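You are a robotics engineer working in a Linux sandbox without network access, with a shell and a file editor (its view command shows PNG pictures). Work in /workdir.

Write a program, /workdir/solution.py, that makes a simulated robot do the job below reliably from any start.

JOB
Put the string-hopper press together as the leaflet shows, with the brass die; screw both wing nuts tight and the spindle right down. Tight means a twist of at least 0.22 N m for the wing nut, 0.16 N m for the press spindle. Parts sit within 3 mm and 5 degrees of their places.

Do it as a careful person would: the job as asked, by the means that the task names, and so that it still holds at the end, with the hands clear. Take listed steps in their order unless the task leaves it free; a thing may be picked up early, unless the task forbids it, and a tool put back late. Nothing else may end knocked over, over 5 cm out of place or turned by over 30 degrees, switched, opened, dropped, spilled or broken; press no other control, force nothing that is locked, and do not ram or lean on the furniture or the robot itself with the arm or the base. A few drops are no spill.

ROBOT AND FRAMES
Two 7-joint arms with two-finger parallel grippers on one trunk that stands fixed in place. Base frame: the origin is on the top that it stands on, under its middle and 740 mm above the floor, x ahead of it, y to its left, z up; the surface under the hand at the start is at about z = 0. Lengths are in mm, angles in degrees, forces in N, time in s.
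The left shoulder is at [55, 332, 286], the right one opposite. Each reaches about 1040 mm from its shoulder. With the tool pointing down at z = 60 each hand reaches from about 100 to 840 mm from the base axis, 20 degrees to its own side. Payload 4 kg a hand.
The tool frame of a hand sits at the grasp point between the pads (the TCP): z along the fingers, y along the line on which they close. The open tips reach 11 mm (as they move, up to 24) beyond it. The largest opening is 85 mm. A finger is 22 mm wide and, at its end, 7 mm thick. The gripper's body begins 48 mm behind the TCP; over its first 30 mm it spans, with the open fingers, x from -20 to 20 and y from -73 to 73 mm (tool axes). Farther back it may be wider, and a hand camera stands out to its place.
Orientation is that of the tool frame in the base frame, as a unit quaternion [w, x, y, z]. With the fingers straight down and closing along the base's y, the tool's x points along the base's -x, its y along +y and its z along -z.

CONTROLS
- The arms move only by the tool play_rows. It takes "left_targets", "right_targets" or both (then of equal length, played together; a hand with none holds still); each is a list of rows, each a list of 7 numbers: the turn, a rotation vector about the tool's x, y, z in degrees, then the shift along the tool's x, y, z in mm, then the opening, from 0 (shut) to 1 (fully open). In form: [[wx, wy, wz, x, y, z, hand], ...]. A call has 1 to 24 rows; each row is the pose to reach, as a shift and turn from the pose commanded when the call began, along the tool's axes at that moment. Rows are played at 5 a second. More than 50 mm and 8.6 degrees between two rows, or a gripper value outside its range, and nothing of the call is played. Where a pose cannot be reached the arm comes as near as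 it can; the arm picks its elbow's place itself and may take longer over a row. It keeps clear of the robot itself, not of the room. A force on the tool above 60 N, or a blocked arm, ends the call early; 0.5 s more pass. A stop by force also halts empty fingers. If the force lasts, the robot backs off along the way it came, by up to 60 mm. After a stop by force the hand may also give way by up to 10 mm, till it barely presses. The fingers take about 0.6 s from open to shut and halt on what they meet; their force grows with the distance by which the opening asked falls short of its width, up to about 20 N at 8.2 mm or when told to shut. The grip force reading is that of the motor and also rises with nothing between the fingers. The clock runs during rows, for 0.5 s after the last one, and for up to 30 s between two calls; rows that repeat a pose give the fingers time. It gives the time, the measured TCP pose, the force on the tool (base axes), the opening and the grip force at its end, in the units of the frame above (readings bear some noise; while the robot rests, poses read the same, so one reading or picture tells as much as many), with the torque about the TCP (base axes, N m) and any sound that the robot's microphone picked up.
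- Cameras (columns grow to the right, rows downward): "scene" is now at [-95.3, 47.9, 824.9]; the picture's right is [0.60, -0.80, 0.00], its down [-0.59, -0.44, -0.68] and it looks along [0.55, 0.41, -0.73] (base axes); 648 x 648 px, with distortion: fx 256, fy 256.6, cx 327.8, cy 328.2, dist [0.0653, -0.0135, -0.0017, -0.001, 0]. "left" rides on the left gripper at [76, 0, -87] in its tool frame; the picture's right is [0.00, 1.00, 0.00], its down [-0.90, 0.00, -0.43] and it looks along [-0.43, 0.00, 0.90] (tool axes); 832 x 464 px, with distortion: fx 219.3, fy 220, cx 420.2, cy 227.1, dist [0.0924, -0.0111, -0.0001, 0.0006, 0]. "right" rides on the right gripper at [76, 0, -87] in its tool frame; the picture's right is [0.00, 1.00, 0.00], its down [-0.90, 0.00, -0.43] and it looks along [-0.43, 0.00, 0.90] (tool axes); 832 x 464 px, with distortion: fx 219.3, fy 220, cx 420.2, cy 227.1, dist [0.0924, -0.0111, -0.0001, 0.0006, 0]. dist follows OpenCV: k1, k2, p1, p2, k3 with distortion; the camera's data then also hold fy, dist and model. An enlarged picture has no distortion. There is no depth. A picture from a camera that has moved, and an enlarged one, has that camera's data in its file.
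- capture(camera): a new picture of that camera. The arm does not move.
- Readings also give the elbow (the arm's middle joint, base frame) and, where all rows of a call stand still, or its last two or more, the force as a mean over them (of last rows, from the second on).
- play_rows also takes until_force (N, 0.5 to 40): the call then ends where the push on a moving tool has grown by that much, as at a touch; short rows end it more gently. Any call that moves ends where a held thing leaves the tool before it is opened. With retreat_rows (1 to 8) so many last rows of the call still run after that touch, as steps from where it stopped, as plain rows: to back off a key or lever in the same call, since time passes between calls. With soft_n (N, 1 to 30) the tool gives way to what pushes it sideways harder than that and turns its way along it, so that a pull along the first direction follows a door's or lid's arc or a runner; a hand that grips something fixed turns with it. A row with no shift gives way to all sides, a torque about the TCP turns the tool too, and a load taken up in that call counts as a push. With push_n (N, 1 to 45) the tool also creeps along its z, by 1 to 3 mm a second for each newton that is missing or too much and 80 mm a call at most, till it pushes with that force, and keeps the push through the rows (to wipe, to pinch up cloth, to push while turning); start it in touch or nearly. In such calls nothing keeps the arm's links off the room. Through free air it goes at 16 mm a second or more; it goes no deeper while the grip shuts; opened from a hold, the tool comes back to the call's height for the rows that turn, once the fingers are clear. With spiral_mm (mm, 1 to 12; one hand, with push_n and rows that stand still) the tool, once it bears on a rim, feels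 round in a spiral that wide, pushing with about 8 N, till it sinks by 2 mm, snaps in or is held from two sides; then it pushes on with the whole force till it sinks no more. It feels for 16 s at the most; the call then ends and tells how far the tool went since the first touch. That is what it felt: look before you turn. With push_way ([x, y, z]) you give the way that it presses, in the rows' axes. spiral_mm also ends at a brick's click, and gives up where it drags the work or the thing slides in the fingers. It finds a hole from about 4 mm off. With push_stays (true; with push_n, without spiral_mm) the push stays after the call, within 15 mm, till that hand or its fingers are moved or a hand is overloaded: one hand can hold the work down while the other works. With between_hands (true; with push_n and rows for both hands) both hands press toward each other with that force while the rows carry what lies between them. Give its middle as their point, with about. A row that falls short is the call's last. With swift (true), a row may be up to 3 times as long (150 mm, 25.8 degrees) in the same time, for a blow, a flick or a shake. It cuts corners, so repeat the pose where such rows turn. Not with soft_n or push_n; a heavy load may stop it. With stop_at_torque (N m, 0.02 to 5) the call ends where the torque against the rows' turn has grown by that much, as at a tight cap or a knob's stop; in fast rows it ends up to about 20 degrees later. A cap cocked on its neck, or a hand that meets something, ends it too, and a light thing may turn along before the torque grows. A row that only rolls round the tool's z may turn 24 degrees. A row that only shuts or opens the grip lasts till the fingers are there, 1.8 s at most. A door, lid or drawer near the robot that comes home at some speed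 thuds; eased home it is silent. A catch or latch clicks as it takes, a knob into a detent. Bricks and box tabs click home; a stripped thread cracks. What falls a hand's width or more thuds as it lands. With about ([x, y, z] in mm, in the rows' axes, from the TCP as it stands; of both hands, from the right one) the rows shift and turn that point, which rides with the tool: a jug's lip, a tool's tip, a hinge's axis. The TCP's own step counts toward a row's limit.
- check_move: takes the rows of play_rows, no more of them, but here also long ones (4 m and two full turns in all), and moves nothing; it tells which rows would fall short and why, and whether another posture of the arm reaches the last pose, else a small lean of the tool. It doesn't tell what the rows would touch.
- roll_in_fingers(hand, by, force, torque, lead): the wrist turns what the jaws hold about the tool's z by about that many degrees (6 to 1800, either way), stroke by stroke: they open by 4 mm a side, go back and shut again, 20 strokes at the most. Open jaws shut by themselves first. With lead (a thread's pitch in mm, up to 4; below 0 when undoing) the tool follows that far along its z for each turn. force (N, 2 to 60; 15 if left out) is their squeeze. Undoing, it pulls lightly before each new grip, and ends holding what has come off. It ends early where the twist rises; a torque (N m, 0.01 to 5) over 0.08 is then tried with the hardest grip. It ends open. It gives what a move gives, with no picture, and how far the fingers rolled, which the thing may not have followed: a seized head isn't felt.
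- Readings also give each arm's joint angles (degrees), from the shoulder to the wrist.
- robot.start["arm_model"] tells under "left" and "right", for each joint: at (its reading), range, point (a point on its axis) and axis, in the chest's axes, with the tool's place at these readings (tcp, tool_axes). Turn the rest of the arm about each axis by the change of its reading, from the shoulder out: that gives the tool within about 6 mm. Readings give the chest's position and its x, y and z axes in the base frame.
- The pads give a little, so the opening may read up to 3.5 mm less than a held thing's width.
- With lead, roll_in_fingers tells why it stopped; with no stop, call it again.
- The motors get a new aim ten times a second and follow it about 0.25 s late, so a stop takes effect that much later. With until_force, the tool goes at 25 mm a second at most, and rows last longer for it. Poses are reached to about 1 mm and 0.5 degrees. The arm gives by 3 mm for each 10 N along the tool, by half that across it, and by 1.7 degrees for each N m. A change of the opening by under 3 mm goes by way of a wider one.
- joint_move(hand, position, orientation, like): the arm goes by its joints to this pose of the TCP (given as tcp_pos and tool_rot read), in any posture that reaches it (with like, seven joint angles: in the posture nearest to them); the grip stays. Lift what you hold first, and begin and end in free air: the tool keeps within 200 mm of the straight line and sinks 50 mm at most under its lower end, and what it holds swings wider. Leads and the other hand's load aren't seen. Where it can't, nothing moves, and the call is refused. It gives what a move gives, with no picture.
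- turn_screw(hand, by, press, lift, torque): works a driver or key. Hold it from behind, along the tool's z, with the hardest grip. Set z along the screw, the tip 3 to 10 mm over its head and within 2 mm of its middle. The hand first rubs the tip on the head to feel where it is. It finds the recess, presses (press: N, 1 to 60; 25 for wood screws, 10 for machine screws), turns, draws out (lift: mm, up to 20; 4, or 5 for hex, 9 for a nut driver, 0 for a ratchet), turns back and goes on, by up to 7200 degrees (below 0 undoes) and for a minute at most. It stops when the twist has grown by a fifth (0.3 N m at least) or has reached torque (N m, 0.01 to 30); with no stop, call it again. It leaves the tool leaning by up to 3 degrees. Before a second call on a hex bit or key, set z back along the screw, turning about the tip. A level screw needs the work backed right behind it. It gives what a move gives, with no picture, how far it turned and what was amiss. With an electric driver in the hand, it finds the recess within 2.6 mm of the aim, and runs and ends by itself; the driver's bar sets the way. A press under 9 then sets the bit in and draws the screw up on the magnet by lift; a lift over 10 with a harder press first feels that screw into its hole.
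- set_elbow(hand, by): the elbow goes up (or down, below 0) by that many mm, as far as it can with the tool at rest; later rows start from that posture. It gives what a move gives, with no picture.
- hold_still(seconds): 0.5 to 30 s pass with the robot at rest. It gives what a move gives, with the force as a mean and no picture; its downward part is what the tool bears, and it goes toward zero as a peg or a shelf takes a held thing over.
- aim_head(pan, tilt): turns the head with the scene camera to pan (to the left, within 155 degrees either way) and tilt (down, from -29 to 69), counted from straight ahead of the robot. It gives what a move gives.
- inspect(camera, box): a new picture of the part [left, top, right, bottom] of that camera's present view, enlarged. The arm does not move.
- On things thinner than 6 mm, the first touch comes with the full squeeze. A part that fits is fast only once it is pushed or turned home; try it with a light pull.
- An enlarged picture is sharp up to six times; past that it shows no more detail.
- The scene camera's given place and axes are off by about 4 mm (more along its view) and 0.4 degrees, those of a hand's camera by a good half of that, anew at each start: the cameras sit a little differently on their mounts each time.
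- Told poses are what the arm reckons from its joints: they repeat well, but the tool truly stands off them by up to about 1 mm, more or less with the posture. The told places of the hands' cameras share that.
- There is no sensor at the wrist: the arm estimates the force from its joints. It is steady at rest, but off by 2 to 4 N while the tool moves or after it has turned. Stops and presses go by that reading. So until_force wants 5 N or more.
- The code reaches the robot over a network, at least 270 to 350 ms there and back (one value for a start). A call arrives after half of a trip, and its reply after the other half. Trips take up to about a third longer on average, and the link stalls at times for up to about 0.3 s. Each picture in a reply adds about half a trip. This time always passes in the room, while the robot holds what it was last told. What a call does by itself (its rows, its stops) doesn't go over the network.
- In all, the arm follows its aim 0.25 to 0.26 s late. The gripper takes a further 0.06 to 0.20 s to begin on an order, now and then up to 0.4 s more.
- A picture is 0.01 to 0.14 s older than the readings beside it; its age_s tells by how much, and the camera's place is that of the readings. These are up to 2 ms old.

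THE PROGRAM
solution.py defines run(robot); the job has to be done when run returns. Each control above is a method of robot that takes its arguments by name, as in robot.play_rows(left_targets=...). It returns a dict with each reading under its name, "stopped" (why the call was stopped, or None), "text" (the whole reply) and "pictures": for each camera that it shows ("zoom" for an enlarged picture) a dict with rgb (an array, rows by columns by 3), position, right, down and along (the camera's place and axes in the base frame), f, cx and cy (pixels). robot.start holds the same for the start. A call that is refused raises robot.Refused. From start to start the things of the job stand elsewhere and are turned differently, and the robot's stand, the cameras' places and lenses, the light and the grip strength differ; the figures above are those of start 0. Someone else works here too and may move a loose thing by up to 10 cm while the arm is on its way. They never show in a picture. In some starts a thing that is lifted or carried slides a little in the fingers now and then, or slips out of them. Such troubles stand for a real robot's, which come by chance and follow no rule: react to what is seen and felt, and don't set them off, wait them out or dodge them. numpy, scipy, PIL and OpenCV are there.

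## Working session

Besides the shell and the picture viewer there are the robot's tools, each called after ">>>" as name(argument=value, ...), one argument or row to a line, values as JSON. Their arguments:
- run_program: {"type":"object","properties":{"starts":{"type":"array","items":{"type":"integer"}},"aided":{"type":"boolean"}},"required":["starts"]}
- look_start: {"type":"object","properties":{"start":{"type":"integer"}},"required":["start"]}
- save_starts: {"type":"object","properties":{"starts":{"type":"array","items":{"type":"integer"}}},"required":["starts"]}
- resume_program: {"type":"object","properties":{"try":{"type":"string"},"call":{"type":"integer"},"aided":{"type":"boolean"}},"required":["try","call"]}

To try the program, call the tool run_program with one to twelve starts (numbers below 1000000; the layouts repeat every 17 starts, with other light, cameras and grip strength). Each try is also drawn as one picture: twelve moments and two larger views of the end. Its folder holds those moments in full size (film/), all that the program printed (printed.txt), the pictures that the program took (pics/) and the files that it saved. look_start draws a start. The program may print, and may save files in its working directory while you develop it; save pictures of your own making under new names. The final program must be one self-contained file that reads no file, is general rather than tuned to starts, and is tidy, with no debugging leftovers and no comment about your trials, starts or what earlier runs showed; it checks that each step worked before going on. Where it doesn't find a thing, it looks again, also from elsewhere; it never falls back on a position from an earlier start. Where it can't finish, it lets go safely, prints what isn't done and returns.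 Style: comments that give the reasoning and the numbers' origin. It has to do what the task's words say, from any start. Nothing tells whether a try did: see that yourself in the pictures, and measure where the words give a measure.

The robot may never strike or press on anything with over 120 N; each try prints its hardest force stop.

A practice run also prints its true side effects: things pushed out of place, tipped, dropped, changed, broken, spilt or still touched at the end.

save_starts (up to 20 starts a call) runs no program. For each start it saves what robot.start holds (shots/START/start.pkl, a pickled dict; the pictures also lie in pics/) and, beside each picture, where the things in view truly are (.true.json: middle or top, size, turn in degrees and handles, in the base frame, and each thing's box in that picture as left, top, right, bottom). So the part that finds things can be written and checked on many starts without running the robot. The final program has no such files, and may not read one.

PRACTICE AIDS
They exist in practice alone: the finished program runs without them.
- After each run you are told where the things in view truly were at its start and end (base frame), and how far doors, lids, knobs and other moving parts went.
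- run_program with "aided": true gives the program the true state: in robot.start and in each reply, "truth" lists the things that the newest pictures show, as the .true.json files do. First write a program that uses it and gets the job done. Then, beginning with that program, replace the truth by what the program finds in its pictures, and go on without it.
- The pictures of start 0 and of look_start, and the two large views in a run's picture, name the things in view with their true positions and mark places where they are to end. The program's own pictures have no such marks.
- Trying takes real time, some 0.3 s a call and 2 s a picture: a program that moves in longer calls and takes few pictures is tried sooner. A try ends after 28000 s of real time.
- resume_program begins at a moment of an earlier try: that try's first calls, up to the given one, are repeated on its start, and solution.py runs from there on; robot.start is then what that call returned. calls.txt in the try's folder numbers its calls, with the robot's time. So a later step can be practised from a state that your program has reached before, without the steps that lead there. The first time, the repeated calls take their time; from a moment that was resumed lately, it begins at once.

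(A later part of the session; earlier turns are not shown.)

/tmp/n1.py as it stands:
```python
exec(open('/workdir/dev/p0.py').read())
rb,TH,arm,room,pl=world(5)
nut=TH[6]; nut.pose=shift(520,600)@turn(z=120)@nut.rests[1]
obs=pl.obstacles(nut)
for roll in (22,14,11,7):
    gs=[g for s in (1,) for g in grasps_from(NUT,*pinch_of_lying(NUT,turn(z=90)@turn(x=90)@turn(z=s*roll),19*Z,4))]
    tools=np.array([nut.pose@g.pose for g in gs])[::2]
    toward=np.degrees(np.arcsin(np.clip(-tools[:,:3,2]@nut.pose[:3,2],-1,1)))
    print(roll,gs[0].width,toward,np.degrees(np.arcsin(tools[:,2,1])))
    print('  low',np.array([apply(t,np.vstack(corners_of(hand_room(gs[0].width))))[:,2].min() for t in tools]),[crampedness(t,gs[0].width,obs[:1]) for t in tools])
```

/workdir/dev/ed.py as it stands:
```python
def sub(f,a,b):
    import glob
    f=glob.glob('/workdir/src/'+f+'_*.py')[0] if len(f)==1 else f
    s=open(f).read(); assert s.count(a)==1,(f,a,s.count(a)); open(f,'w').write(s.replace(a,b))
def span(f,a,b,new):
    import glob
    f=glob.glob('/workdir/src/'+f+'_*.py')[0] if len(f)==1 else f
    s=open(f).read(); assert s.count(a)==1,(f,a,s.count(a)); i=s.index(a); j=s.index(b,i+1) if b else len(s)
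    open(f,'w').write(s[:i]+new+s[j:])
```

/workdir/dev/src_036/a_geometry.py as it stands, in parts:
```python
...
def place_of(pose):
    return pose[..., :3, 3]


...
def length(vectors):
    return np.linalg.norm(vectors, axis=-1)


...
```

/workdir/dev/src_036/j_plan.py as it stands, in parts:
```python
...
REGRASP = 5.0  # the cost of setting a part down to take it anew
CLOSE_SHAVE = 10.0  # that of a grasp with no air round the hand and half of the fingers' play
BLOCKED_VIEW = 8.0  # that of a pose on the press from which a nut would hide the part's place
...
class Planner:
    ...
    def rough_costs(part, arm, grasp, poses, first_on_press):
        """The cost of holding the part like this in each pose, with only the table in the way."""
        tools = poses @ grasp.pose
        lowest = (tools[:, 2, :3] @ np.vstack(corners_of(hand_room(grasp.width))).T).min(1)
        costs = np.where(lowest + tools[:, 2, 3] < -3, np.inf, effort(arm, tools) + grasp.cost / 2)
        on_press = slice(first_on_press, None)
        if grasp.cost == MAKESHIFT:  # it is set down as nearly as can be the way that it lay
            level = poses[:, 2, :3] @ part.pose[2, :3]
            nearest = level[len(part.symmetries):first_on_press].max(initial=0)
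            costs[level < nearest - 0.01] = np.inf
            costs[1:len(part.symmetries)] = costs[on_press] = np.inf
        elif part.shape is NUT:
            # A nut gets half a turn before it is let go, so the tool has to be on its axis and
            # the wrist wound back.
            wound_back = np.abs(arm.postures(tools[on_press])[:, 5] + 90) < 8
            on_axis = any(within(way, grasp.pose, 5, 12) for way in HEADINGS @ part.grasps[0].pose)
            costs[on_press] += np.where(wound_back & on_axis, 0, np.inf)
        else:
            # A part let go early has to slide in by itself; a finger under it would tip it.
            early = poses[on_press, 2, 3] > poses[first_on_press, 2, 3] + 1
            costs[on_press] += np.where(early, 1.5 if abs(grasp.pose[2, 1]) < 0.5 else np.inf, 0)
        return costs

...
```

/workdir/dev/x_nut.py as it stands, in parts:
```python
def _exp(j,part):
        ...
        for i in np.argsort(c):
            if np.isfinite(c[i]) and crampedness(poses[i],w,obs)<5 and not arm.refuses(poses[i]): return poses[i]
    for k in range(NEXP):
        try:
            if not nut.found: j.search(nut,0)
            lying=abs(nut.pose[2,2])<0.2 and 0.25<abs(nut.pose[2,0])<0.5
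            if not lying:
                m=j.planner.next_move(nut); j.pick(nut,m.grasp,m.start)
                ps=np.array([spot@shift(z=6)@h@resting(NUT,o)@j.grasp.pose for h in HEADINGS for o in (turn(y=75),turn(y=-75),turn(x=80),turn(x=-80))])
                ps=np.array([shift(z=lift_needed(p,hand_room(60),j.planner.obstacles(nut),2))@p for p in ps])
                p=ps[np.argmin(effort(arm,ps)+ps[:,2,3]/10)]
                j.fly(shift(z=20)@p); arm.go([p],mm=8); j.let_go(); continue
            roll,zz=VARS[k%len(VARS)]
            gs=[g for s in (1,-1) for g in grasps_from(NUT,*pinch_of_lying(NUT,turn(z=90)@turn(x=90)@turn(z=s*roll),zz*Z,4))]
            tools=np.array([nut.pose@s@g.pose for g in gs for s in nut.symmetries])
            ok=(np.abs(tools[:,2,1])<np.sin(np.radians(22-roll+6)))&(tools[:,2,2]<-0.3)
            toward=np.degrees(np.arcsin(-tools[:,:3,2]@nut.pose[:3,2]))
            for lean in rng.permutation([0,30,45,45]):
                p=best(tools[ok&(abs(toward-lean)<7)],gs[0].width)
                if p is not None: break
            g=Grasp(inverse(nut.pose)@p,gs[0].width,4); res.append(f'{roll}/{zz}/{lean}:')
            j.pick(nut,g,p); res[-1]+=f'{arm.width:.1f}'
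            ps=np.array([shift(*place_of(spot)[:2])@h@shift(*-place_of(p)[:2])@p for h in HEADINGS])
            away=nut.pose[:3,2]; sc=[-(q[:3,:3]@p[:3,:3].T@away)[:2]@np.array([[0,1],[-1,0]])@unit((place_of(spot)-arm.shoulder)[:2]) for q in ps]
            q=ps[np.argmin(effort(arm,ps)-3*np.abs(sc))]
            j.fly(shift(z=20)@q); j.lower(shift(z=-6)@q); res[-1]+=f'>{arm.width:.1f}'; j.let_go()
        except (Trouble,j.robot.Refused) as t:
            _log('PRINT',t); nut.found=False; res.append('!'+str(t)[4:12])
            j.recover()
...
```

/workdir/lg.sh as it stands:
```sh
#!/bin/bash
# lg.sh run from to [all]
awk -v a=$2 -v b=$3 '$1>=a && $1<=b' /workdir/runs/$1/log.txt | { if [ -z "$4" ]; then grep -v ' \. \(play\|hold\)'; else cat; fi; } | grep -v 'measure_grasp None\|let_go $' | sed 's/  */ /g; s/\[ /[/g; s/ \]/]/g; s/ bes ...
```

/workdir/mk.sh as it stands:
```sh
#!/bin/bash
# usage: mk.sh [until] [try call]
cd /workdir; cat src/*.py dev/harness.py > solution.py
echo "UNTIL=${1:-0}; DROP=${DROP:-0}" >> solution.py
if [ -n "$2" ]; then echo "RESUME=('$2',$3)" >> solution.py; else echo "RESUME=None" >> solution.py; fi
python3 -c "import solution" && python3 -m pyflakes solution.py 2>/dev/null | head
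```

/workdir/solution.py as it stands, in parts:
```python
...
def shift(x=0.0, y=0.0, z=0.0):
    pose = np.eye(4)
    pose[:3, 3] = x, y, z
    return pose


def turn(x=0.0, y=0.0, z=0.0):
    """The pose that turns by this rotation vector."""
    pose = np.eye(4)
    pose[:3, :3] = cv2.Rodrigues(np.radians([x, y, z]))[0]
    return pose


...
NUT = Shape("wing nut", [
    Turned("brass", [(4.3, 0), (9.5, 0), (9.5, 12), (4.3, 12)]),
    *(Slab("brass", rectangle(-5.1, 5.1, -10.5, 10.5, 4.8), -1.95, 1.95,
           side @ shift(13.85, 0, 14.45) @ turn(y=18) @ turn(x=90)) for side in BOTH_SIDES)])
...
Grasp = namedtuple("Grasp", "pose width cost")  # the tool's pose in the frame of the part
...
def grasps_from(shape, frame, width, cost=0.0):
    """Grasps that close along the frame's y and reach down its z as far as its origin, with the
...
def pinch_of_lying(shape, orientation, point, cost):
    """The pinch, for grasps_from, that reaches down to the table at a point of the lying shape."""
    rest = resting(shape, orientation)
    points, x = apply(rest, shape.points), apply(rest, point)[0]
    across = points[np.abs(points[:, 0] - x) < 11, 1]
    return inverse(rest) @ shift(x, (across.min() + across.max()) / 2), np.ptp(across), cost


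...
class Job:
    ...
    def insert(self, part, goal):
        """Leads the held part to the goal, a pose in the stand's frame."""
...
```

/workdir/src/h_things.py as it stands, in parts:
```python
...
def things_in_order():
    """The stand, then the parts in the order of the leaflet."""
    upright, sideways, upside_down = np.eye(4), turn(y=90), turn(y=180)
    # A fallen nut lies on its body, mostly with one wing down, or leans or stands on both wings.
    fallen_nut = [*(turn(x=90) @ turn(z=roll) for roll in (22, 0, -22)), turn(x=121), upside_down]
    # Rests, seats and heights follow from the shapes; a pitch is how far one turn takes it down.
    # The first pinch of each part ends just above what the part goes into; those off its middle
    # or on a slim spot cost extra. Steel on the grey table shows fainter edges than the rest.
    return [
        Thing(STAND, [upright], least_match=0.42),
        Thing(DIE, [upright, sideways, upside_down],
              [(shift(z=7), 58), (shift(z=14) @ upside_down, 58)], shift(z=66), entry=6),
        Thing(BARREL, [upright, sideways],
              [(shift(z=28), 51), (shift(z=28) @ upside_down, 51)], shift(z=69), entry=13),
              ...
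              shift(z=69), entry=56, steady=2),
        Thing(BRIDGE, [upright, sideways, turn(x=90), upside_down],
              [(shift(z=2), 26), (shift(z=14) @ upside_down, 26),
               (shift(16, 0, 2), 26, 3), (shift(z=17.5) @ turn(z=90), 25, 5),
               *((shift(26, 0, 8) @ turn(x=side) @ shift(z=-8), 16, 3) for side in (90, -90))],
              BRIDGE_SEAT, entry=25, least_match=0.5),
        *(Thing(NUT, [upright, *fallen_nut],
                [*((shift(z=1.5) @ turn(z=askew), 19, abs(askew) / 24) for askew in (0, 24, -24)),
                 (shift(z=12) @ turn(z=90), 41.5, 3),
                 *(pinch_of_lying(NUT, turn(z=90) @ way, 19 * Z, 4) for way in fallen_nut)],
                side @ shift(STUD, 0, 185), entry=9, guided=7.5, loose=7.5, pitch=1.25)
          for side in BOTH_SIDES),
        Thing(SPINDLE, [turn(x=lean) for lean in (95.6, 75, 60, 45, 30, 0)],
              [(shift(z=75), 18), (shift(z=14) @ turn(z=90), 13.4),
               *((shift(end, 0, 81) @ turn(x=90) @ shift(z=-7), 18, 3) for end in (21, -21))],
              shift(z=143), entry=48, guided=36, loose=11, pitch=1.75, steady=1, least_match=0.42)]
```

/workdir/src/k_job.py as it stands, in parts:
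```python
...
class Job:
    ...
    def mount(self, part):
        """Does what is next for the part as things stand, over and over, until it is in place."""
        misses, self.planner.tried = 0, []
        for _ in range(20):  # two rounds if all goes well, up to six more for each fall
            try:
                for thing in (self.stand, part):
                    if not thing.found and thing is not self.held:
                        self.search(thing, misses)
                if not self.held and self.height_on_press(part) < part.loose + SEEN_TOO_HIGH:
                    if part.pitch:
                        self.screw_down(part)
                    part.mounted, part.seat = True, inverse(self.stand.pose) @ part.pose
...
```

```bash
cd /workdir; python3 - <<'E'
import sys; sys.path.insert(0,'dev')
from ed import *
f='/workdir/dev/x_nut.py'
sub(f,"roll,zz=VARS[k%len(VARS)]","roll,zz,dep=VARS[k%len(VARS)]")
sub(f,"grasps_from(NUT,*pinch_of_lying(NUT,turn(z=90)@turn(x=90)@turn(z=s*roll),zz*Z,4))","grasps_from(NUT,shift(z=zz)@turn(z=s*roll)@turn(x=-90)@turn(z=90)@shift(z=-dep),41)")
sub(f,"np.arcsin(-tools[:,:3,2]@nut.pose[:3,2])","np.arcsin(-0.999*tools[:,:3,2]@nut.pose[:3,2])")
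sub(f,"{roll}/{zz}/{lean}","{roll}/{zz}/{dep}/{lean}")
sub(f,"            g=Grasp(","            if p is None: res.append('none'); continue\n            g=Grasp(")
sub(f,"for o in (turn(y=75),turn(y=-75),turn(x=80),turn(x=-80))","for o in [turn(y=a)@turn(z=b) for a in (90,-90) for b in (35,-35)]")
E
sed -i 's/pinch_of_lying(NUT,turn(z=90)@turn(x=90)@turn(z=s\*roll),19\*Z,4)/(shift(z=19)@turn(z=-roll)@turn(x=-90)@turn(z=90)@shift(z=-1.6-roll*.35),41)/' /tmp/n1.py; python3 /tmp/n1.py
./mk.sh; cat dev/x_nut.py >> solution.py; echo "NEXP=17; VARS=[(11,19,5.5),(7,19,4),(14,19,6.5),(11,16,5.5)]" >> solution.py; python3 -c "import solution"
```

```text
22 41 [  0.  15. -15.  30. -30.  45. -45.  60. -60.  75. -75.  90. -90.] [ 0.  0.  0.  0.  0.  0.  0.  0.  0.  0.  0. -0. -0.]
  low [  0.2   0.2   0.2   0.2   0.2   0.2   0.2   0.2 -25.2 -17.7 -58.2 -45.3 -87.3] [0, 0, 0, 0, 0, 0, 0, 0, inf, inf, inf, inf, inf]
14 41 [  0.  15. -15.  30. -30.  45. -45.  60. -60.  75. -75.  90. -90.] [8. 8. 8. 8. 8. 8. 8. 8. 8. 8. 8. 8. 8.]
  low [ -0.7  -0.7  -0.7  -0.7  -0.7  -0.7  -0.7  -0.7 -24.4 -17.2 -57.1 -44.6 -85.9] [0, 0, 0, 0, 0, 0, 0, 0, inf, inf, inf, inf, inf]
11 41 [  0.  15. -15.  30. -30.  45. -45.  60. -60.  75. -75.  90. -90.] [11. 11. 11. 11. 11. 11. 11. 11. 11. 11. 11. 11. 11.]
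  low [ -1.1  -1.1  -1.1  -1.1  -1.1  -1.1  -1.1  -1.1 -23.9 -16.9 -56.4 -44.  -84.9] [0, 0, 0, 0, 0, 0, 0, 0, inf, inf, inf, inf, inf]
7 41 [  0.  15. -15.  30. -30.  45. -45.  60. -60.  75. -75.  90. -90.] [15. 15. 15. 15. 15. 15. 15. 15. 15. 15. 15. 15. 15.]
  low [ -1.5  -1.5  -1.5  -1.5  -1.5  -1.5  -1.5  -1.9 -23.2 -16.5 -55.1 -43.1 -83.2] [0, 0, 0, 0, 0, 0, 0, 0.6, inf, inf, inf, inf, inf]
```

>>> run_program(
  starts=[2,5,12],
  aided=true,
)

```text
start 2: the program ran to its end; ended at 889 s after 527 calls; force stops 0; side effects: none; picture: runs/038_start2/film.png
truly, at the start (base frame, mm): press stand middle [407.0, 489.0, 97.0], turned -83.0 degrees; brass die middle [438.0, 776.0, 8.0], turned 157.0 degrees; press barrel middle [509.0, 703.0, 28.0], turned 13.0 degrees; wooden piston middle [538.0, 612.0, 36.0], turned -102.0 degrees; press bridge middle [498.0, 356.0, 11.0], turned 47.0 degrees; wing nut middle [192.0, 515.0, 12.0], turned 9.0 degrees; wing nut middle [241.0, 436.0, 12.0], turned 157.0 degrees; press spindle middle [295.0, 198.0, 13.0], turned 69.0 degrees; leaflet middle [252.0, -124.0, 133.0], turned -135.0 degrees; leaflet middle [615.0, 216.0, 133.0], turned -136.0 degrees; brown mailer left lid wing middle [184.0, 137.0, 2.0], turned to 0.0 degrees (shut 90.0, open 0.0); brown mailer tuck flap middle [166.0, 4.0, 2.0], turned to -0.0 degrees (shut 90.0, open 0.0); spindle holder middle [318.0, 325.0, 26.0], turned -135.0 degrees; brown mailer lid middle [108.0, 62.0, 2.0], turned to -0.0 degrees (shut 90.0, open 0.0); brown mailer left back ear middle [129.0, 206.0, 2.0], turned to 0.0 degrees (shut 90.0, open 0.0); star die middle [626.0, 548.0, 8.0], turned 45.0 degrees
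truly, at the end (base frame, mm): press stand middle [407.0, 489.0, 97.0], turned -83.0 degrees; brass die middle [438.0, 776.0, 8.0], turned 157.0 degrees; press barrel middle [509.0, 703.0, 28.0], turned 13.0 degrees; wooden piston middle [538.0, 612.0, 36.0], turned -102.0 degrees; press bridge middle [498.0, 356.0, 11.0], turned 47.0 degrees; wing nut middle [361.0, 673.0, 9.0], turned 41.0 degrees; wing nut middle [241.0, 436.0, 12.0], turned 157.0 degrees; press spindle middle [295.0, 198.0, 13.0], turned 69.0 degrees; leaflet middle [252.0, -124.0, 133.0], turned -135.0 degrees; oil cup middle [531.0, 839.0, 14.0], turned -160.0 degrees; oil cup middle [589.0, 775.0, 14.0], turned -105.0 degrees; lotus knob middle [665.0, 714.0, 27.0], turned 45.0 degrees
truly, parts that move: brown mailer left lid wing turns from 90 (shut) to 0 (open) degrees: 0 at the start, 0 to 0 on the way, 0 at the end; brown mailer tuck flap turns from 90 (shut) to 0 (open) degrees: -0 at the start, -0 to -0 on the way, -0 at the end; brown mailer lid turns from 90 (shut) to 0 (open) degrees: -0 at the start, -0 to -0 on the way, -0 at the end; brown mailer left back ear turns from 90 (shut) to 0 (open) degrees: 0 at the start, 0 to 0 on the way, 0 at the end; brown mailer left inner wall turns from 90 (shut) to 0 (open) degrees: 0 at the start, 0 to 0 on the way, 0 at the end; brown mailer left wall top turns from 90 (shut) to 0 (open) degrees: 0 at the start, 0 to 0 on the way, -0 at the end; brown mailer left front ear turns from 90 (shut) to 0 (open) degrees: -0 at the start, -0 to -0 on the way, 0 at the end; brown mailer left outer wall turns from 90 (shut) to 0 (open) degrees: -0 at the start, -0 to -0 on the way, 0 at the end
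!arm fell !ped in r 11/19/5.5/0:41.4>41.4 7/19/4/30:42.2>42.2 14/19/6.5/30:41.0>41.0 11/16/5.5/45:40.7>40.3 11/19/5.5/0:41.4>41.4 7/19/4/0:42.2>42.2 14/19/6.5/0:41.4>41.0 11/16/5.5/0:41.4>41.4 11/19/5.5/0:41.4>41.4
[527] Not done: brass die, barrel, piston, bridge, wing nut, wing nut, spindle cpu 192 mem 276

start 5: the program ran to its end; ended at 1008 s after 1236 calls; force stops 0; side effects: none; picture: runs/038_start5/film.png
truly, at the start (base frame, mm): press stand middle [377.0, 602.0, 97.0], turned 119.0 degrees; brass die middle [416.0, 783.0, 8.0], turned 176.0 degrees; press barrel middle [289.0, 766.0, 28.0], turned 90.0 degrees; wooden piston middle [503.0, 724.0, 36.0], turned 162.0 degrees; press bridge middle [473.0, 410.0, 11.0], turned 31.0 degrees; wing nut middle [195.0, 467.0, 12.0], turned -20.0 degrees; wing nut middle [242.0, 529.0, 12.0], turned -53.0 degrees; press spindle middle [361.0, 301.0, 13.0], turned 37.0 degrees; leaflet middle [218.0, -91.0, 133.0], turned -135.0 degrees; leaflet middle [635.0, 358.0, 133.0], turned -135.0 degrees; spindle holder middle [283.0, 361.0, 26.0], turned -135.0 degrees; brown mailer tuck flap middle [130.0, 39.0, 2.0], turned to -0.0 degrees (shut 90.0, open 0.0); star die middle [591.0, 583.0, 8.0], turned 45.0 degrees; brown mailer left lid wing middle [149.0, 172.0, 2.0], turned to 0.0 degrees (shut 90.0, open 0.0); brown mailer lid middle [72.0, 97.0, 2.0], turned to -0.0 degrees (shut 90.0, open 0.0)
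truly, at the end (base frame, mm): press stand middle [376.0, 551.0, 97.0], turned 98.0 degrees; brass die middle [416.0, 783.0, 8.0], turned 176.0 degrees; press barrel middle [286.0, 767.0, 28.0], turned 90.0 degrees; wooden piston middle [503.0, 725.0, 36.0], turned 160.0 degrees; press bridge middle [473.0, 410.0, 11.0], turned 31.0 degrees; wing nut middle [195.0, 467.0, 12.0], turned -20.0 degrees; wing nut middle [501.0, 637.0, 9.0], turned 35.0 degrees; press spindle middle [361.0, 301.0, 13.0], turned 37.0 degrees; star die middle [591.0, 583.0, 8.0], turned 45.0 degrees; lotus knob middle [629.0, 749.0, 27.0], turned 45.0 degrees; leaflet middle [635.0, 358.0, 133.0], turned -135.0 degrees; oil cup middle [663.0, 820.0, 14.0], turned -150.0 degrees; leaflet middle [218.0, -91.0, 133.0], turned -135.0 degrees; small bead middle [746.0, 781.0, 7.0], turned -135.0 degrees
truly, parts that move: brown mailer tuck flap turns from 90 (shut) to 0 (open) degrees: -0 at the start, -0 to -0 on the way, -0 at the end; brown mailer left lid wing turns from 90 (shut) to 0 (open) degrees: 0 at the start, 0 to 0 on the way, 0 at the end; brown mailer lid turns from 90 (shut) to 0 (open) degrees: -0 at the start, -0 to -0 on the way, -0 at the end; brown mailer left inner wall turns from 90 (shut) to 0 (open) degrees: 0 at the start, 0 to 0 on the way, 0 at the end; brown mailer left front ear turns from 90 (shut) to 0 (open) degrees: -0 at the start, -0 to -0 on the way, -0 at the end; brown mailer left back ear turns from 90 (shut) to 0 (open) degrees: 0 at the start, 0 to 0 on the way, 0 at the end; brown mailer left outer wall turns from 90 (shut) to 0 (open) degrees: -0 at the start, -0 to -0 on the way, -0 at the end
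!arm fell !arm find !arm find !arm find 7/19/4/0:42.1>42.1 14/19/6.5/0:41.6>41.6 11/16/5.5/0:41.6>41.6 11/19/5.5/0:41.6>41.6 7/19/4/0:42.1>42.1 14/19/6.5/0:41.3>41.3 11/16/5.5/0:41.6>41.6 11/19/5.5/0:41.6>41.6 7/19/4/0:41.6>41.6 14/19/6.5/0:41.3>41.3 11/16/5.5/0:41.6>41.6 11/19/5.5/0:41.6>41.6
[1236] Not done: brass die, barrel, piston, bridge, wing nut, wing nut, spindle cpu 260 mem 190

start 12: the program ran to its end; ended at 154 s after 96 calls; force stops 0; side effects: none; picture: runs/038_start12/film.png
truly, at the start (base frame, mm): press stand middle [402.0, 511.0, 97.0], turned -47.0 degrees; brass die middle [213.0, 527.0, 8.0], turned 129.0 degrees; press barrel middle [470.0, 631.0, 28.0], turned 167.0 degrees; wooden piston middle [559.0, 694.0, 36.0], turned -98.0 degrees; press bridge middle [450.0, 327.0, 11.0], turned -130.0 degrees; wing nut middle [298.0, 412.0, 12.0], turned 136.0 degrees; wing nut middle [192.0, 453.0, 12.0], turned -72.0 degrees; press spindle middle [346.0, 208.0, 13.0], turned 61.0 degrees; leaflet middle [252.0, -123.0, 133.0], turned -136.0 degrees; spindle holder middle [318.0, 325.0, 26.0], turned -135.0 degrees; brown mailer tuck flap middle [166.0, 4.0, 2.0], turned to -0.0 degrees (shut 90.0, open 0.0); brown mailer left lid wing middle [184.0, 137.0, 2.0], turned to 0.0 degrees (shut 90.0, open 0.0); brown mailer lid middle [108.0, 62.0, 2.0], turned to -0.0 degrees (shut 90.0, open 0.0); star die middle [626.0, 548.0, 8.0], turned 45.0 degrees; leaflet middle [672.0, 283.0, 133.0], turned -133.0 degrees; brown mailer left back ear middle [129.0, 206.0, 2.0], turned to 0.0 degrees (shut 90.0, open 0.0)
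truly, at the end (base frame, mm): press stand middle [402.0, 511.0, 97.0], turned -47.0 degrees; brass die middle [213.0, 527.0, 8.0], turned 129.0 degrees; press barrel middle [470.0, 631.0, 28.0], turned 167.0 degrees; wooden piston middle [559.0, 694.0, 36.0], turned -98.0 degrees; press bridge middle [450.0, 327.0, 11.0], turned -130.0 degrees; wing nut middle [478.0, 701.0, 9.0], turned 46.0 degrees; wing nut middle [192.0, 453.0, 12.0], turned -72.0 degrees; press spindle middle [346.0, 208.0, 13.0], turned 61.0 degrees; oil cup middle [531.0, 839.0, 14.0], turned -160.0 degrees; oil cup middle [589.0, 775.0, 14.0], turned -105.0 degrees; leaflet middle [252.0, -123.0, 133.0], turned -136.0 degrees; oil cup middle [594.0, 903.0, 14.0], turned -125.0 degrees; lotus knob middle [665.0, 714.0, 27.0], turned 45.0 degrees; oil cup middle [646.0, 844.0, 14.0], turned -135.0 degrees
truly, parts that move: brown mailer tuck flap turns from 90 (shut) to 0 (open) degrees: -0 at the start, -0 to -0 on the way, -0 at the end; brown mailer left lid wing turns from 90 (shut) to 0 (open) degrees: 0 at the start, 0 to 0 on the way, 0 at the end; brown mailer lid turns from 90 (shut) to 0 (open) degrees: -0 at the start, -0 to -0 on the way, -0 at the end; brown mailer left back ear turns from 90 (shut) to 0 (open) degrees: 0 at the start, 0 to 0 on the way, 0 at the end; brown mailer left inner wall turns from 90 (shut) to 0 (open) degrees: 0 at the start, 0 to 0 on the way, 0 at the end; brown mailer left wall top turns from 90 (shut) to 0 (open) degrees: 0 at the start, 0 to 0 on the way, 0 at the end; brown mailer left front ear turns from 90 (shut) to 0 (open) degrees: -0 at the start, -0 to -0 on the way, -0 at the end; brown mailer left outer wall turns from 90 (shut) to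 0 (open) degrees: -0 at the start, -0 to -0 on the way, -0 at the end
none none none none none none none none none none none none none none none none
[96] Not done: brass die, barrel, piston, bridge, wing nut, wing nut, spindle cpu 33 mem 195
```

```bash
cd /workdir; cat dev/mv.py; python3 dev/mv.py '038_start5' | grep -v "wing nut" | head; ./lg.sh 038_start5 85 135 1 | cut -c1-210 | head -70
```

```text
# which non-job things moved, and when
import sys,glob,pickle,numpy as np
JOB={'brass die','press barrel','wooden piston','press bridge','wing nut','press spindle'}
for d in sorted(glob.glob('/workdir/runs/'+sys.argv[1])):
    f=open(d+'/log.pkl','rb'); seen=[]; out=[]
    while True:
        try: x=pickle.load(f)
        except Exception: break
        if x[0]!='view': continue
        for t in x[6] or ():
            if t['name'] in JOB or 'centre' not in t: continue
            c=np.array(t['centre']); m=[s for s in seen if s[0]==t['name'] and np.linalg.norm(s[1]-c)<35]
            if not m: seen.append([t['name'],c,x[1]]); continue
            s=m[0]
            if np.linalg.norm(s[1]-c)>1.5: out.append(f"{t['name']} {s[1].astype(int)}@{s[2]}->{(c-s[1]).astype(int)}@{x[1]}"); s[1]=c
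            s[2]=x[1]
    print(d.split('/')[-1],'; '.join(out))
038_start5 press stand [377 602  97]@100->[ -2 -24   0]@117; press stand [375 578  97]@123->[ 1 -6  0]@413; press stand [376 572  97]@419->[  1 -12   0]@709; press stand [377 560  97]@715->[ 0 -9  0]@1005
 85 131.2 . play [446.2 672.6 112.1] F [0.3 3.1 4.6] T [0.87 0.52 -0.41] w 25.7 q [-81 74 -6 86 -70 91 14]
 85 131.2 search wing nut
 85 131.2 change_to left
 86 132.5 . hold [446. 672.7 112.1] F [-0.2 3.5 4.6] T [0.66 0.66 -0.39] w 25.7 q [-81 74 -6 86 -70 91 14]
 87 132.5 recognise -> wing nut False [509.9 639.1 111.9] h62.4 l90.5 m0.09 s1.00 p-33 n1 | true [539. 662. 12.] y-128.0 t0 err [-40.1 -17.3 99.8]
 89 132.5 recognise -> wing nut True [538.5 663.1 0.2] h49.2 l0.2 m0.74 s1.00 p122 n18 | true [539. 662. 12.] y-128.0 t0 err [-0.5 1.1 0.5]
 91 132.5 next_move -> left w19 c1.0 [538.5 663.1 26.8] h73.2 l179.8 => [412.2 539.4 219.1] h112.7 l179.6 True
 91 132.5 pick wing nut w19 [538.5 663.1 26.8] h73.2 l179.8
 93 139.8 . play [458. 614.7 252.6] F [-1.2 3.2 1.7] T [0.21 0.32 -0.15] w 25.7 q [-73 51 -5 87 -60 94 -8]
 94 142.3 . play [459.9 595.7 193.7] F [-0.7 0.6 2.7] T [0.42 0.14 0.1] w 25.7 q [-48 45 4 70 -27 91 -25]
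 95 144.7 . play [539.8 662.8 127.2] F [-1. 0.9 1.2] T [0.06 -0.17 0.31] w 25.7 q [-28 46 13 71 -11 64 -31]
 96 146.0 . hold [539.7 662.8 127.1] F [-1. 0.6 1.5] T [0.05 -0.13 0.35] w 25.7 q [-28 46 13 71 -11 64 -31]
 97 146.0 recognise -> wing nut True [539.2 662.6 -0.2] h51.8 l0.3 m0.76 s1.00 p105 n20 | true [539. 662. 12.] y-128.0 t0 err [0.2 0.5 -0.5]
 98 149.1 . play [538.8 663.4 71.3] F [-1.2 1.9 2.9] T [-0.06 -0.01 0.12] w 32.7 q [-28 50 13 74 -12 58 -32]
 99 150.4 . hold [538.7 663.3 71.1] F [-1.1 1.7 2.5] T [-0.13 -0.11 0.03] w 32.7 q [-28 50 13 74 -12 58 -32]
 100 150.4 recognise -> wing nut True [539. 662.5 -0.3] h52.2 l0.6 m0.79 s1.00 p108 n20 | true [539. 662. 12.] y-128.0 t0 err [-0. 0.6 -0.1]
 101 154.4 . play [538.9 662.5 26.] F [1.2 -1.2 -1.2] T [0.12 0.46 0.26] w 32.7 q [-29 54 12 75 -14 52 -32]
 102 155.8 . play [539.1 662.6 26.] F [1.1 -0.7 -1.3] T [0.11 0.31 0.29] w 17.6 q [-29 54 13 75 -14 52 -32]
 104 159.6 . play [439.4 630.5 123.5] F [2.8 -1.6 -1.9] T [0.13 0.49 0.19] w 17.6 q [-16 46 24 79 -1 72 -46]
 105 161.8 . play [348.8 639.8 250.9] F [2.1 -4. -3.1] T [0.56 0.66 0.02] w 17.6 q [-2 39 35 86 20 83 -58]
 106 163.4 . set_ [348.8 640. 250.4] F [2. -2.8 -3.5] T [0.27 0.71 0.04] w 17.6 q [-10 37 20 85 27 86 -65]
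 107 165.6 . play [351.1 682.4 250.1] F [1. -3.3 -1.9] T [-0.03 0.24 0.27] w 17.6 q [8 45 29 107 57 70 -104]
 108 167.1 . set_ [351.1 682.5 250.1] F [1.7 -2.6 -1.2] T [-0.07 0.13 0.41] w 17.6 q [-2 43 15 107 63 78 -108]
 109 169.3 . play [475.7 646.3 258.8] F [3.5 -0.9 -1.4] T [-0.12 0.09 0.87] w 17.6 q [11 48 18 122 97 75 -157]
 110 171.5 . play [495.7 630.3 104.2] F [5.1 -1.9 0.2] T [-0.1 -0.01 0.95] w 17.6 q [-5 73 -6 116 108 98 -175]
 111 172.9 . play [494.3 629.7 83.4] F [3.8 -1.7 0.3] T [-0.33 -0.05 0.99] w 17.6 q [-8 76 -9 114 109 102 -175]
 112 174.2 . play [494.4 629.6 83.8] F [3.5 -1.9 0.2] T [-0.12 0.09 0.92] w 25.7 q [-8 76 -9 114 109 102 -175]
 113 175.6 . play [483.2 591. 85.3] F [7.1 9.3 0.4] T [-0.1 0.05 0.18] w 24.8 q [-10 78 -20 117 109 113 -176]
 113 175.6 PRINT the arm fell short of its pose
 113 175.6 recover 
 114 176.9 . hold [483.1 591. 85.3] F [7.2 9.3 0.1] T [-0.09 0.08 0.08] w 25.1 q [-10 78 -20 117 108 113 -176]
 115 178.3 . play [478.5 572. 85.6] F [4.8 9.7 1.] T [-0.18 0.02 0.13] w 24.8 q [-10 80 -24 117 107 117 -176] left hand out of reach, approached as far as the arm can: row 3 (row 3: joint 6, 7 at its end (1 is 
 115 178.3 search wing nut
 115 178.3 change_to left
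 116 179.6 . hold [478.4 572. 85.7] F [4.7 9.5 1.] T [-0.22 0.07 0.11] w 25.1 q [-10 80 -24 117 107 117 -176]
 117 179.6 recognise -> wing nut False [526.1 781.4 23.6] h76.3 l90.1 m0.27 s0.84 p4 n37 | true [469. 679. 9.] y159.0 t90 err [69.1 99.5 14.6]
 119 179.6 recognise -> wing nut False [752.1 770.6 8.3] h-134.3 l87.3 m0.32 s1.00 p13 n18 | true [469. 679. 9.] y159.0 t90 err [274.5 100.3 -0.1]
 120 179.6 recognise -> wing nut False [835.9 858.5 8.6] h-134.3 l90.6 m0.38 s1.00 p26 n18 | true [469. 679. 9.] y159.0 t90 err [358.1 188.1 -0.5]
 121 179.6 recognise -> wing nut False [499.1 908.5 11.6] h-105.6 l87.8 m0.27 s1.00 p3 n18 | true [469. 679. 9.] y159.0 t90 err [18.3 233. 3.1]
 122 179.6 recognise -> wing nut False [567.9 843.8 9.3] h-164.4 l87.6 m0.25 s0.96 p-0 n18 | true [469. 679. 9.] y159.0 t90 err [95.7 176.6 0.8]
 123 179.6 recognise -> wing nut False [627.5 750.6 0.] h91.0 l0.1 m0.30 s1.00 p9 n18 | true [469. 679. 9.] y159.0 t90 err [158.5 71.6 3.4]
 124 191.7 . set_ [478.4 572. 85.6] F [4.8 8.7 1.2] T [-0.17 0.11 0.16] w 25.1 q [-10 80 -24 117 107 117 -176] left hand out of reach, approached as far as the arm can: row 1
 125 191.7 refused left hand would fall short: row 1 (row 1: joint 6, 7 at its end (1 is at the shoulder); short by 31.0 mm and 0.0 degrees; another posture of the arm reaches the last pose)
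 126 191.7 refused left hand would fall short: row 1 (row 1: joint 6, 7 at its end (1 is at the shoulder); short by 31.0 mm and 0.0 degrees; another posture of the arm reaches the last pose)
 127 191.7 refused left hand would fall short: row 1 (row 1: joint 6, 7 at its end (1 is at the shoulder); short by 31.0 mm and 0.0 degrees; another posture of the arm reaches the last pose)
 128 191.7 refused left hand would fall short: row 1 (row 1: joint 6, 7 at its end (1 is at the shoulder); short by 31.0 mm and 0.0 degrees; another posture of the arm reaches the last pose)
 129 191.7 refused left hand would fall short: row 1 (row 1: joint 6, 7 at its end (1 is at the shoulder); short by 31.0 mm and 0.0 degrees; another posture of the arm reaches the last pose)
 130 191.7 refused left hand would fall short: row 1 (row 1: joint 6, 7 at its end (1 is at the shoulder); short by 31.0 mm and 0.0 degrees; another posture of the arm reaches the last pose)
 131 191.7 refused left hand would fall short: row 1 (row 1: joint 6, 7 at its end (1 is at the shoulder); short by 31.0 mm and 0.0 degrees; another posture of the arm reaches the last pose)
 132 191.7 refused left hand would fall short: row 1 (row 1: joint 6, 7 at its end (1 is at the shoulder); short by 31.0 mm and 0.0 degrees; another posture of the arm reaches the last pose)
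 133 191.7 refused left hand would fall short: row 1 (row 1: joint 6, 7 at its end (1 is at the shoulder); short by 31.0 mm and 0.0 degrees; another posture of the arm reaches the last pose)
 134 191.7 refused left hand would fall short: row 1 (row 1: joint 6, 7 at its end (1 is at the shoulder); short by 31.0 mm and 0.0 degrees; another posture of the arm reaches the last pose)
 135 191.7 refused left hand would fall short: row 1 (row 1: joint 6, 7 at its end (1 is at the shoulder); short by 31.0 mm and 0.0 degrees; another posture of the arm reaches the last pose)
```

```bash
cd /workdir; python3 - <<'E'
import sys; sys.path.insert(0,'dev')
from ed import *
sub('h','''    fallen_nut = [*(turn(x=90) @ turn(z=roll) for roll in (22, 0, -22)), turn(x=121), upside_down]
''','''    fallen_nut = [*(turn(x=90) @ turn(z=roll) for roll in (22, -22, 0)), turn(x=121), upside_down]
    # It is taken by the tips of its wings. These slide on pads that are 22 degrees askew to them,
    # so the hand tilts by half of that, with the lower finger on the table.
    wing_tips = [(shift(z=19) @ turn(z=askew) @ turn(x=-90) @ turn(z=90) @ shift(z=-5.5), 41.5, 4)
                 for askew in (11, -11)]
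    wing_tips += [pinch_of_lying(NUT, turn(z=90) @ way, 19 * Z, 4) for way in fallen_nut[2:]]
''')
sub('h','''                 (shift(z=12) @ turn(z=90), 41.5, 3),
                 *(pinch_of_lying(NUT, turn(z=90) @ way, 19 * Z, 4) for way in fallen_nut)],
''','''                 (shift(z=12) @ turn(z=90), 41.5, 3), *wing_tips],
''')
sub('j','''        on_press = slice(first_on_press, None)
''','''        costs += CARRYING * length(place_of(poses) - place_of(part.pose))
        on_press = slice(first_on_press, None)
''')
sub('j','''CLOSE_SHAVE = 10.0''','''CARRYING = 0.002  # that of each mm to or from the spot for this
CLOSE_SHAVE = 10.0''')
sub('k','for _ in range(20):  # two rounds','for _ in range(30):  # two rounds')
E
cat dev/s1.py; (timeout 560 python3 dev/s1.py 1 5 40 > /tmp/o1.txt 2>&1 &); timeout 560 python3 dev/s1.py 2 4 25 > /tmp/o2.txt 2>&1; cut -c1-170 /tmp/o1.txt | tail -42; cut -c1-170 /tmp/o2.txt | tail -27
```

```text
# planner stress test: s1.py seed parts(comma) count [runs]
exec(open('/workdir/dev/p0.py').read())
RUNS=[f'028_start{s}' for s in (0,2,3,4,5,6,8,9,10,11,12,13)]
def fresh(run):
    f=f'/tmp/st_{run}.pkl'
    if not os.path.exists(f): pickle.dump(next(x for x in records(run) if x[0]=='state')[2],open(f,'wb'))
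    d=pickle.load(open(f,'rb')); rb=Fake()
    for t,x in zip(TH,d['things']): vars(t).update(x)
    def mk(cls,x,**k): o=cls.__new__(cls); vars(o).update(x,**k); return o
    arms=[mk(Arm,x,robot=rb) for x in d['arms']]; room=mk(Room,d['room'],things=TH)
    for a in arms: a.aim=a.pose; a.flattest=85 if a is arms[0] and room.is_low_round(a.shoulder) else 60
    room.columns=Room(TH,room.shoulders).columns
    return arms,room,Planner(arms,room)
TH=things_in_order()
def case(run,k,seed):
    rng=np.random.default_rng([seed,k,int(run.split('start')[1])]); arms,room,pl=fresh(run); part=TH[k]
    if part.pose is None: return None
    for t in TH[1:k]: t.mounted=True; t.pose=TH[0].pose@t.seat
    obs=np.vstack([room.obstacles(part),room.columns*[1,1,0,0,0]+[0,0,10,0,0]]); p0=apply(part.pose,part.shape.middle); st=place_of(TH[0].pose)
    tall=room.clutter[room.clutter[:,2]>20]*[1,1,0]
    for _ in range(200):
        if seed%3==0: kind='moved'; pose=shift(*apply(turn(z=rng.uniform(0,360)),X*rng.uniform(30,100)))@turned_about(p0,turn(z=rng.normal()*20),part.pose)
        else:
            i=rng.integers(len(part.rests)) if part.shape is not SPINDLE else 0; kind=f'rest{i}'
            xy=(p0+(st-p0)*rng.uniform()**2*0.8)[:2]+rng.normal(size=2)*30; pose=shift(*xy)@turn(z=rng.uniform(0,360))@part.rests[i]
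            if STAND.solids[0].section.distance(*apply(inverse(TH[0].pose),[[*xy,0]]).T[:2])[0]<-part.shape.radius*.6: pose=shift(z=PLATE_TOP+.6)@pose; kind+='plate'
        pts=apply(pose,part.shape.points); c=pts.mean(0)
        if part.shape.distance(apply(inverse(pose),obs[:,:3])).min()<0.3 or STAND.distance(apply(inverse(TH[0].pose),pts)).min()<0: continue
        if KDTree(tall).query(pts*[1,1,0])[0].min()<6 or (room.table[:,:2]@c[:2]+room.table[:,2]).max()>20 or min(length((c-a.shoulder)[:2]) for a in arms)<75: continue
        near=room.clutter[length((room.clutter-c)[:,:2])<45]
        if len(near) and near[:,2].max()>110: continue
        part.pose=pose; return kind,part,arms,room,pl
if __name__=='__main__':
    for k in map(int,sys.argv[2].split(',')):
        bad=[];n=0;t=time.time();direct=0
        for run in RUNS:
            for seed in range(int(sys.argv[1]),int(sys.argv[1])+int(sys.argv[3])):
                c=case(run,k,seed)
                if not c: continue
                kind,part,arms,room,pl=c; n+=1
                try: direct+=pl.next_move(part).to_press
                except Trouble: bad.append(f'{run[9:]}/{seed}:{kind}')
        print(TH[k].name,f'{len(bad)} of {n} bad, {direct} direct, {(time.time()-t)/n:.1f}s',' '.join(bad[:24]),flush=True)
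bridge 1 of 300 bad, 193 direct, 0.9s 3/11:rest2
```

```bash
cd /workdir; (timeout 560 python3 dev/s1.py 1 5 8 > /tmp/o1.txt 2>&1 &); timeout 560 python3 dev/s1.py 1 6 8 > /tmp/o2.txt 2>&1; sleep 20; cat /tmp/o1.txt /tmp/o2.txt
```

```text
(no output)
```

```bash
cd /workdir; ./lg.sh 036_start213 236 275 1 | cut -c1-200 | grep -v "change_to\|checkpoint\|\. hold" | head -40; ./lg.sh 036_start214 158 186 1 | cut -c1-250 | grep -v "change_to\|checkpoint\|\. hold"
```

```text
 237 359.5 recognise -> wing nut True [278.2 -39.5 3.] h29.6 l0.2 m0.78 s1.00 p117 n20 | true [278. -40. 15.] y30.0 t0 err [0.1 0.5 0.6]
 238 363.9 . play [278.7 -39.7 30.] F [1.4 -0.9 0.1] T [0.17 0.2 0.03] w 32.9 q [43 36 -14 122 20 24 137]
 239 365.3 . play [278.8 -39.6 30.2] F [1.5 -0.8 -0.3] T [0.16 0.12 0.07] w 18.9 q [43 36 -14 122 20 24 137]
 239 365.3 put wing nut
 240 365.3 next_move -> right w19 c0.0 [278.8 -39.6 30.2] h-150.3 l179.8 => [203.6 -328.8 219.] h84.7 l179.9 True
 240 365.3 insert wing nut
 242 370.6 . play [312.2 -136.2 71.7] F [0.5 -1. -0.2] T [0.04 -0.14 -0.15] w 18.9 q [32 26 -8 129 8 25 127]
 243 372.6 . play [293.6 -238.9 100.] F [0. -1.7 -2.9] T [-0.26 -0.2 -0.08] w 18.9 q [23 15 3 139 -2 26 116]
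 244 374.7 . play [263.4 -282.6 225.2] F [0.3 -0.1 -0.3] T [-0.29 -0.35 0.01] w 18.9 q [21 -8 6 130 2 58 99]
 245 376.7 . play [204.1 -328.8 245.5] F [0.5 -2.9 -0.2] T [-0.06 -0.36 0.01] w 18.9 q [12 -20 7 134 3 66 79]
 247 378.0 measure_grasp -> moved [0. -0. -0.] [-0. 0. -0.] [204.9 -328.5 218.8] h-93.5 l2.6 m0.49 s0.83 p40 n2 | true [204. -328. 231.] y-87.0 t0 err [1.5 -0.3 0.1]
 247 378.0 PRINT wing nut: it has shifted in the fingers; trying again
 247 378.0 recover 
 249 381.1 . play [204. -328.7 260.7] F [-0.5 -1.4 -0.5] T [-0.22 -0.54 0.01] w 18.9 q [12 -22 7 131 3 70 79]
 249 381.1 put wing nut
 250 381.1 next_move -> right w19 c0.0 [278.8 -39.6 30.2] h-150.3 l179.8 => [203.6 -328.8 219.] h84.7 l179.9 True
 250 381.1 insert wing nut
 252 385.4 . play [203.8 -329.3 245.1] F [1.5 -1.4 0.8] T [-0.15 -0.26 -0.05] w 18.9 q [12 -21 8 134 3 66 79]
 254 386.8 measure_grasp -> moved [0.3 0.3 0.1] [-1.4 -0.5 1.3] [203.8 -328.4 217.6] h-93.1 l7.6 m0.51 s0.82 p41 n2 | true [204. -329. 230.] y-86.0 t0 err [0.7 -0.8 -0.1]
 255 386.8 measure_stand -> [197.2 -399.8 -0.9] h84.9 l0.1 m0.69 s0.57 p492 n2 | true [197. -400. 97.] y85.0 t0 err [0.3 0.1 -0.9]
 256 389.8 . play [202.6 -328.4 224.6] F [-0.6 -1.6 -0.8] T [-0.33 -0.5 -0.02] w 18.9 q [12 -20 8 138 3 61 78]
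 257 391.5 . play [203.3 -328.3 219.6] F [0.7 1.3 1.1] T [-0.11 0.16 0.08] w 18.9 q [12 -20 8 139 3 59 78] stopped in row 4 (right hand): the force on the tool changed by as much as was asked; the com
 257 391.5 start_thread wing nut
 258 396.9 . play [204.2 -327.6 219.1] F [1. -3.2 1.2] T [0.41 0.05 -0.04] w 17.8 q [-41 -19 -28 136 -10 62 -77]
 258 396.9 stroke -> 180 () 180 False total 0
 259 398.5 . play [204.2 -327.6 219.1] F [0.1 -0.1 0.] T [0.02 -0.01 0.02] w 17.8 q [-41 -19 -28 136 -10 62 -77] stopped in row 4 (right hand): the force on the tool changed by as much as was asked; t
 260 399.7 . play [204.2 -327.6 219.1] F [0.2 -0.2 -0.2] T [0.06 0.04 0.01] w 32.9 q [-41 -19 -28 136 -10 62 -77]
 261 401.1 . play [205.7 -327.4 264.6] F [-0.3 -0.1 -1.9] T [0.04 -0.02 -0.04] w 32.9 q [-40 -23 -24 129 -9 73 -76]
 261 401.1 search wing nut
 263 402.5 recognise -> wing nut True [204. -328.3 191.9] h105.8 l0.4 m0.78 s1.00 p107 n61 | true [204. -328. 204.] y106.0 t0 err [-0.1 -0.4 0.3]
 263 402.5 screw_down wing nut
 265 408.3 . play [204.1 -328. 261.4] F [1.2 0.7 -0.7] T [-0.14 0.09 -0.01] w 32.9 q [-38 -24 -22 130 -9 72 -69]
 266 409.6 . play [204.2 -328. 261.5] F [1.5 0.6 -0.8] T [-0.09 0.14 0.01] w 53.6 q [-38 -23 -22 130 -9 72 -69]
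 268 410.9 measure_stand -> [197.6 -400.9 -0.8] h85.2 l0.3 m0.83 s0.33 p359 n2 | true [197. -400. 97.] y85.0 t0 err [0.5 -0.4 -0.8]
 270 412.9 recognise -> wing nut True [203.9 -328.4 191.9] h105.8 l0.3 m0.78 s1.00 p107 n62 | true [204. -328. 204.] y106.0 t0 err [-0.1 -0.4 0.1]
 271 418.9 . play [203.2 -328.3 218.4] F [-0.9 0.1 1.] T [-0.04 -0.07 0.08] w 54.0 q [-34 -19 -22 137 -8 61 -58]
 272 420.3 . play [204.1 -328.1 218.5] F [1.9 0.2 0.4] T [0.08 -0.13 0.08] w 18.9 q [-34 -19 -22 137 -8 61 -58]
 273 422.0 . play [203.9 -328.2 218.4] F [2.6 3. 1.3] T [-0.01 0.16 -0.13] w 18.9 q [-43 -20 -27 137 -11 62 -82]
 273 422.0 stroke -> 30 () 30 False total 180
 274 423.4 . play [203.2 -329. 218.6] F [1.1 1.1 -2.3] T [-0.12 0.12 -0.14] w 54.0 q [-43 -21 -27 137 -11 62 -81]
 158 250.8 . play [416.3 342.9 26.4] F [-1.8 1.1 1.1] T [-0.28 -0.22 0.08] w 40.0 q [-6 36 -5 123 7 22 -51]
 159 252.4 . play [416.3 343.1 26.7] F [-1.5 0.5 1.6] T [-0.03 -0.25 0.13] w 26.0 q [-6 36 -4 123 7 22 -51]
 159 252.4 put bridge
 160 252.4 next_move -> left w26 c0.0 [416.3 343.1 26.7] h46.2 l179.9 => [299.5 599.8 195.5] h86.2 l179.9 True
 160 252.4 insert bridge
 162 256.3 . play [411. 457.8 72.] F [0.3 1.7 -4.2] T [-0.27 -0.06 -0.08] w 26.0 q [-22 30 -2 119 2 31 -44]
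 163 258.6 . play [383.4 521.1 193.9] F [1.6 0.6 -5.2] T [-0.12 0.09 -0.13] w 26.0 q [-32 17 -1 109 0 54 -40]
 164 260.9 . play [299.7 599.4 245.6] F [1.4 -0.2 -4.8] T [-0.12 0.23 -0.15] w 26.0 q [-43 11 7 106 -2 63 -36]
 166 262.3 measure_grasp -> moved [0. 0.1 0.3] [0. -0.2 -0.1] [299.9 599.2 218.5] h86.3 l0.2 m0.65 s0.82 p209 n2 | true [300. 599. 230.] y86.0 t0 err [-0.1 0.1 -0.5]
 167 262.3 measure_stand -> [299.4 599.6 -1.7] h86.3 l0.1 m0.82 s0.18 p265 n2 | true [300. 600. 97.] y-94.0 t0 err [-0.5 -0.5 -1.7]
 168 265.6 . play [299.6 599.8 223.] F [1.4 -1.1 -5.2] T [0.07 0.2 -0.01] w 26.0 q [-43 13 7 109 -2 59 -36]
 169 269.1 . play [299.5 600.1 198.3] F [-2.6 0.1 -2.6] T [0.2 -0.42 -0.01] w 26.0 q [-43 15 7 112 -2 54 -35] stopped in row 13 (left hand): the force on the tool changed by as much as was asked; the commanded pose now l
 170 277.8 . play [299. 601.2 198.] F [-1.4 1. -1.9] T [0.08 -0.22 0.17] w 26.0 q [-43 15 8 110 -3 56 -34] the left tool went since the first touch: [-0.4, 0.9, -0.2] stopped in row 2 (left hand): it sank and bears again, or is he
 170 277.8 PRINT bridge: it met something on its way in; trying again
 170 277.8 recover 
 172 280.5 . play [299. 600.8 212.6] F [-0.4 0.9 -4.4] T [-0.13 0.02 0.] w 26.0 q [-43 14 8 110 -3 58 -34]
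 172 280.5 put bridge
 173 280.5 next_move -> left w26 c0.0 [416.4 343.1 26.4] h46.3 l179.7 => [299.4 599.4 194.4] h-93.6 l179.7 True
 173 280.5 insert bridge
 175 284.1 . play [299.1 601.2 238.3] F [-1.8 1.3 -5.9] T [-0.2 -0.26 -0.15] w 26.0 q [-46 12 3 106 -1 62 2]
 176 286.3 . play [299.8 600.1 237.3] F [-2. 1.2 -5.5] T [-0.08 -0.23 -0.13] w 26.0 q [-52 12 -3 107 0 62 52]
 177 288.7 . play [300. 600.1 238.7] F [-1.7 1. -4.8] T [-0.14 -0.35 -0.12] w 26.0 q [-57 12 -10 106 2 62 102]
 178 290.8 . play [299. 598.8 243.9] F [-0.1 0.3 -4.6] T [-0.03 -0.02 -0.13] w 26.0 q [-64 12 -19 106 5 62 137]
 180 292.1 measure_grasp -> moved [-1.4 -0. -4.] [-0. -0.5 0.] [299.3 600.6 213.1] h-93.5 l0.3 m0.67 s0.84 p224 n2 | true [299. 599. 226.] y-93.0 t1 err [0.3 1.7 -1.9]
 181 292.1 measure_stand -> [300. 596.4 -2.1] h86.3 l0.1 m0.69 s0.22 p255 n2 | true [300. 600. 97.] y-94.0 t0 err [0.1 -3.6 -2.1]
 182 295.3 . play [300.3 594.5 227.2] F [-0.5 0.1 -3.9] T [0.09 -0.04 0.13] w 26.0 q [-63 13 -19 109 5 59 136]
 183 297.1 . play [300.1 594.3 223.2] F [-0.8 1. -1.6] T [-0.44 -0.13 -0.13] w 26.0 q [-63 13 -19 109 6 58 136] stopped in row 5 (left hand): the force on the tool changed by as much as was asked; the commanded pose now li
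 184 303.3 . play [300.9 598.3 198.1] F [-0.6 1. -2.9] T [-0.1 -0.07 -0.03] w 26.0 q [-61 14 -18 113 9 52 131] the left tool went since the first touch: [0.7, 4.0, -25.1] stopped in row 2 (left hand): it sank and bears again, or i
 185 304.8 . play [301. 598.5 198.1] F [0.7 0. 1.3] T [-0.07 0.16 -0.04] w 40.0 q [-61 14 -18 113 9 52 131]
 186 306.3 . play [301.1 596. 243.3] F [0.5 1. -0.1] T [-0.2 0.14 -0.18] w 40.0 q [-61 10 -18 108 7 60 133]
 186 306.3 search bridge
```

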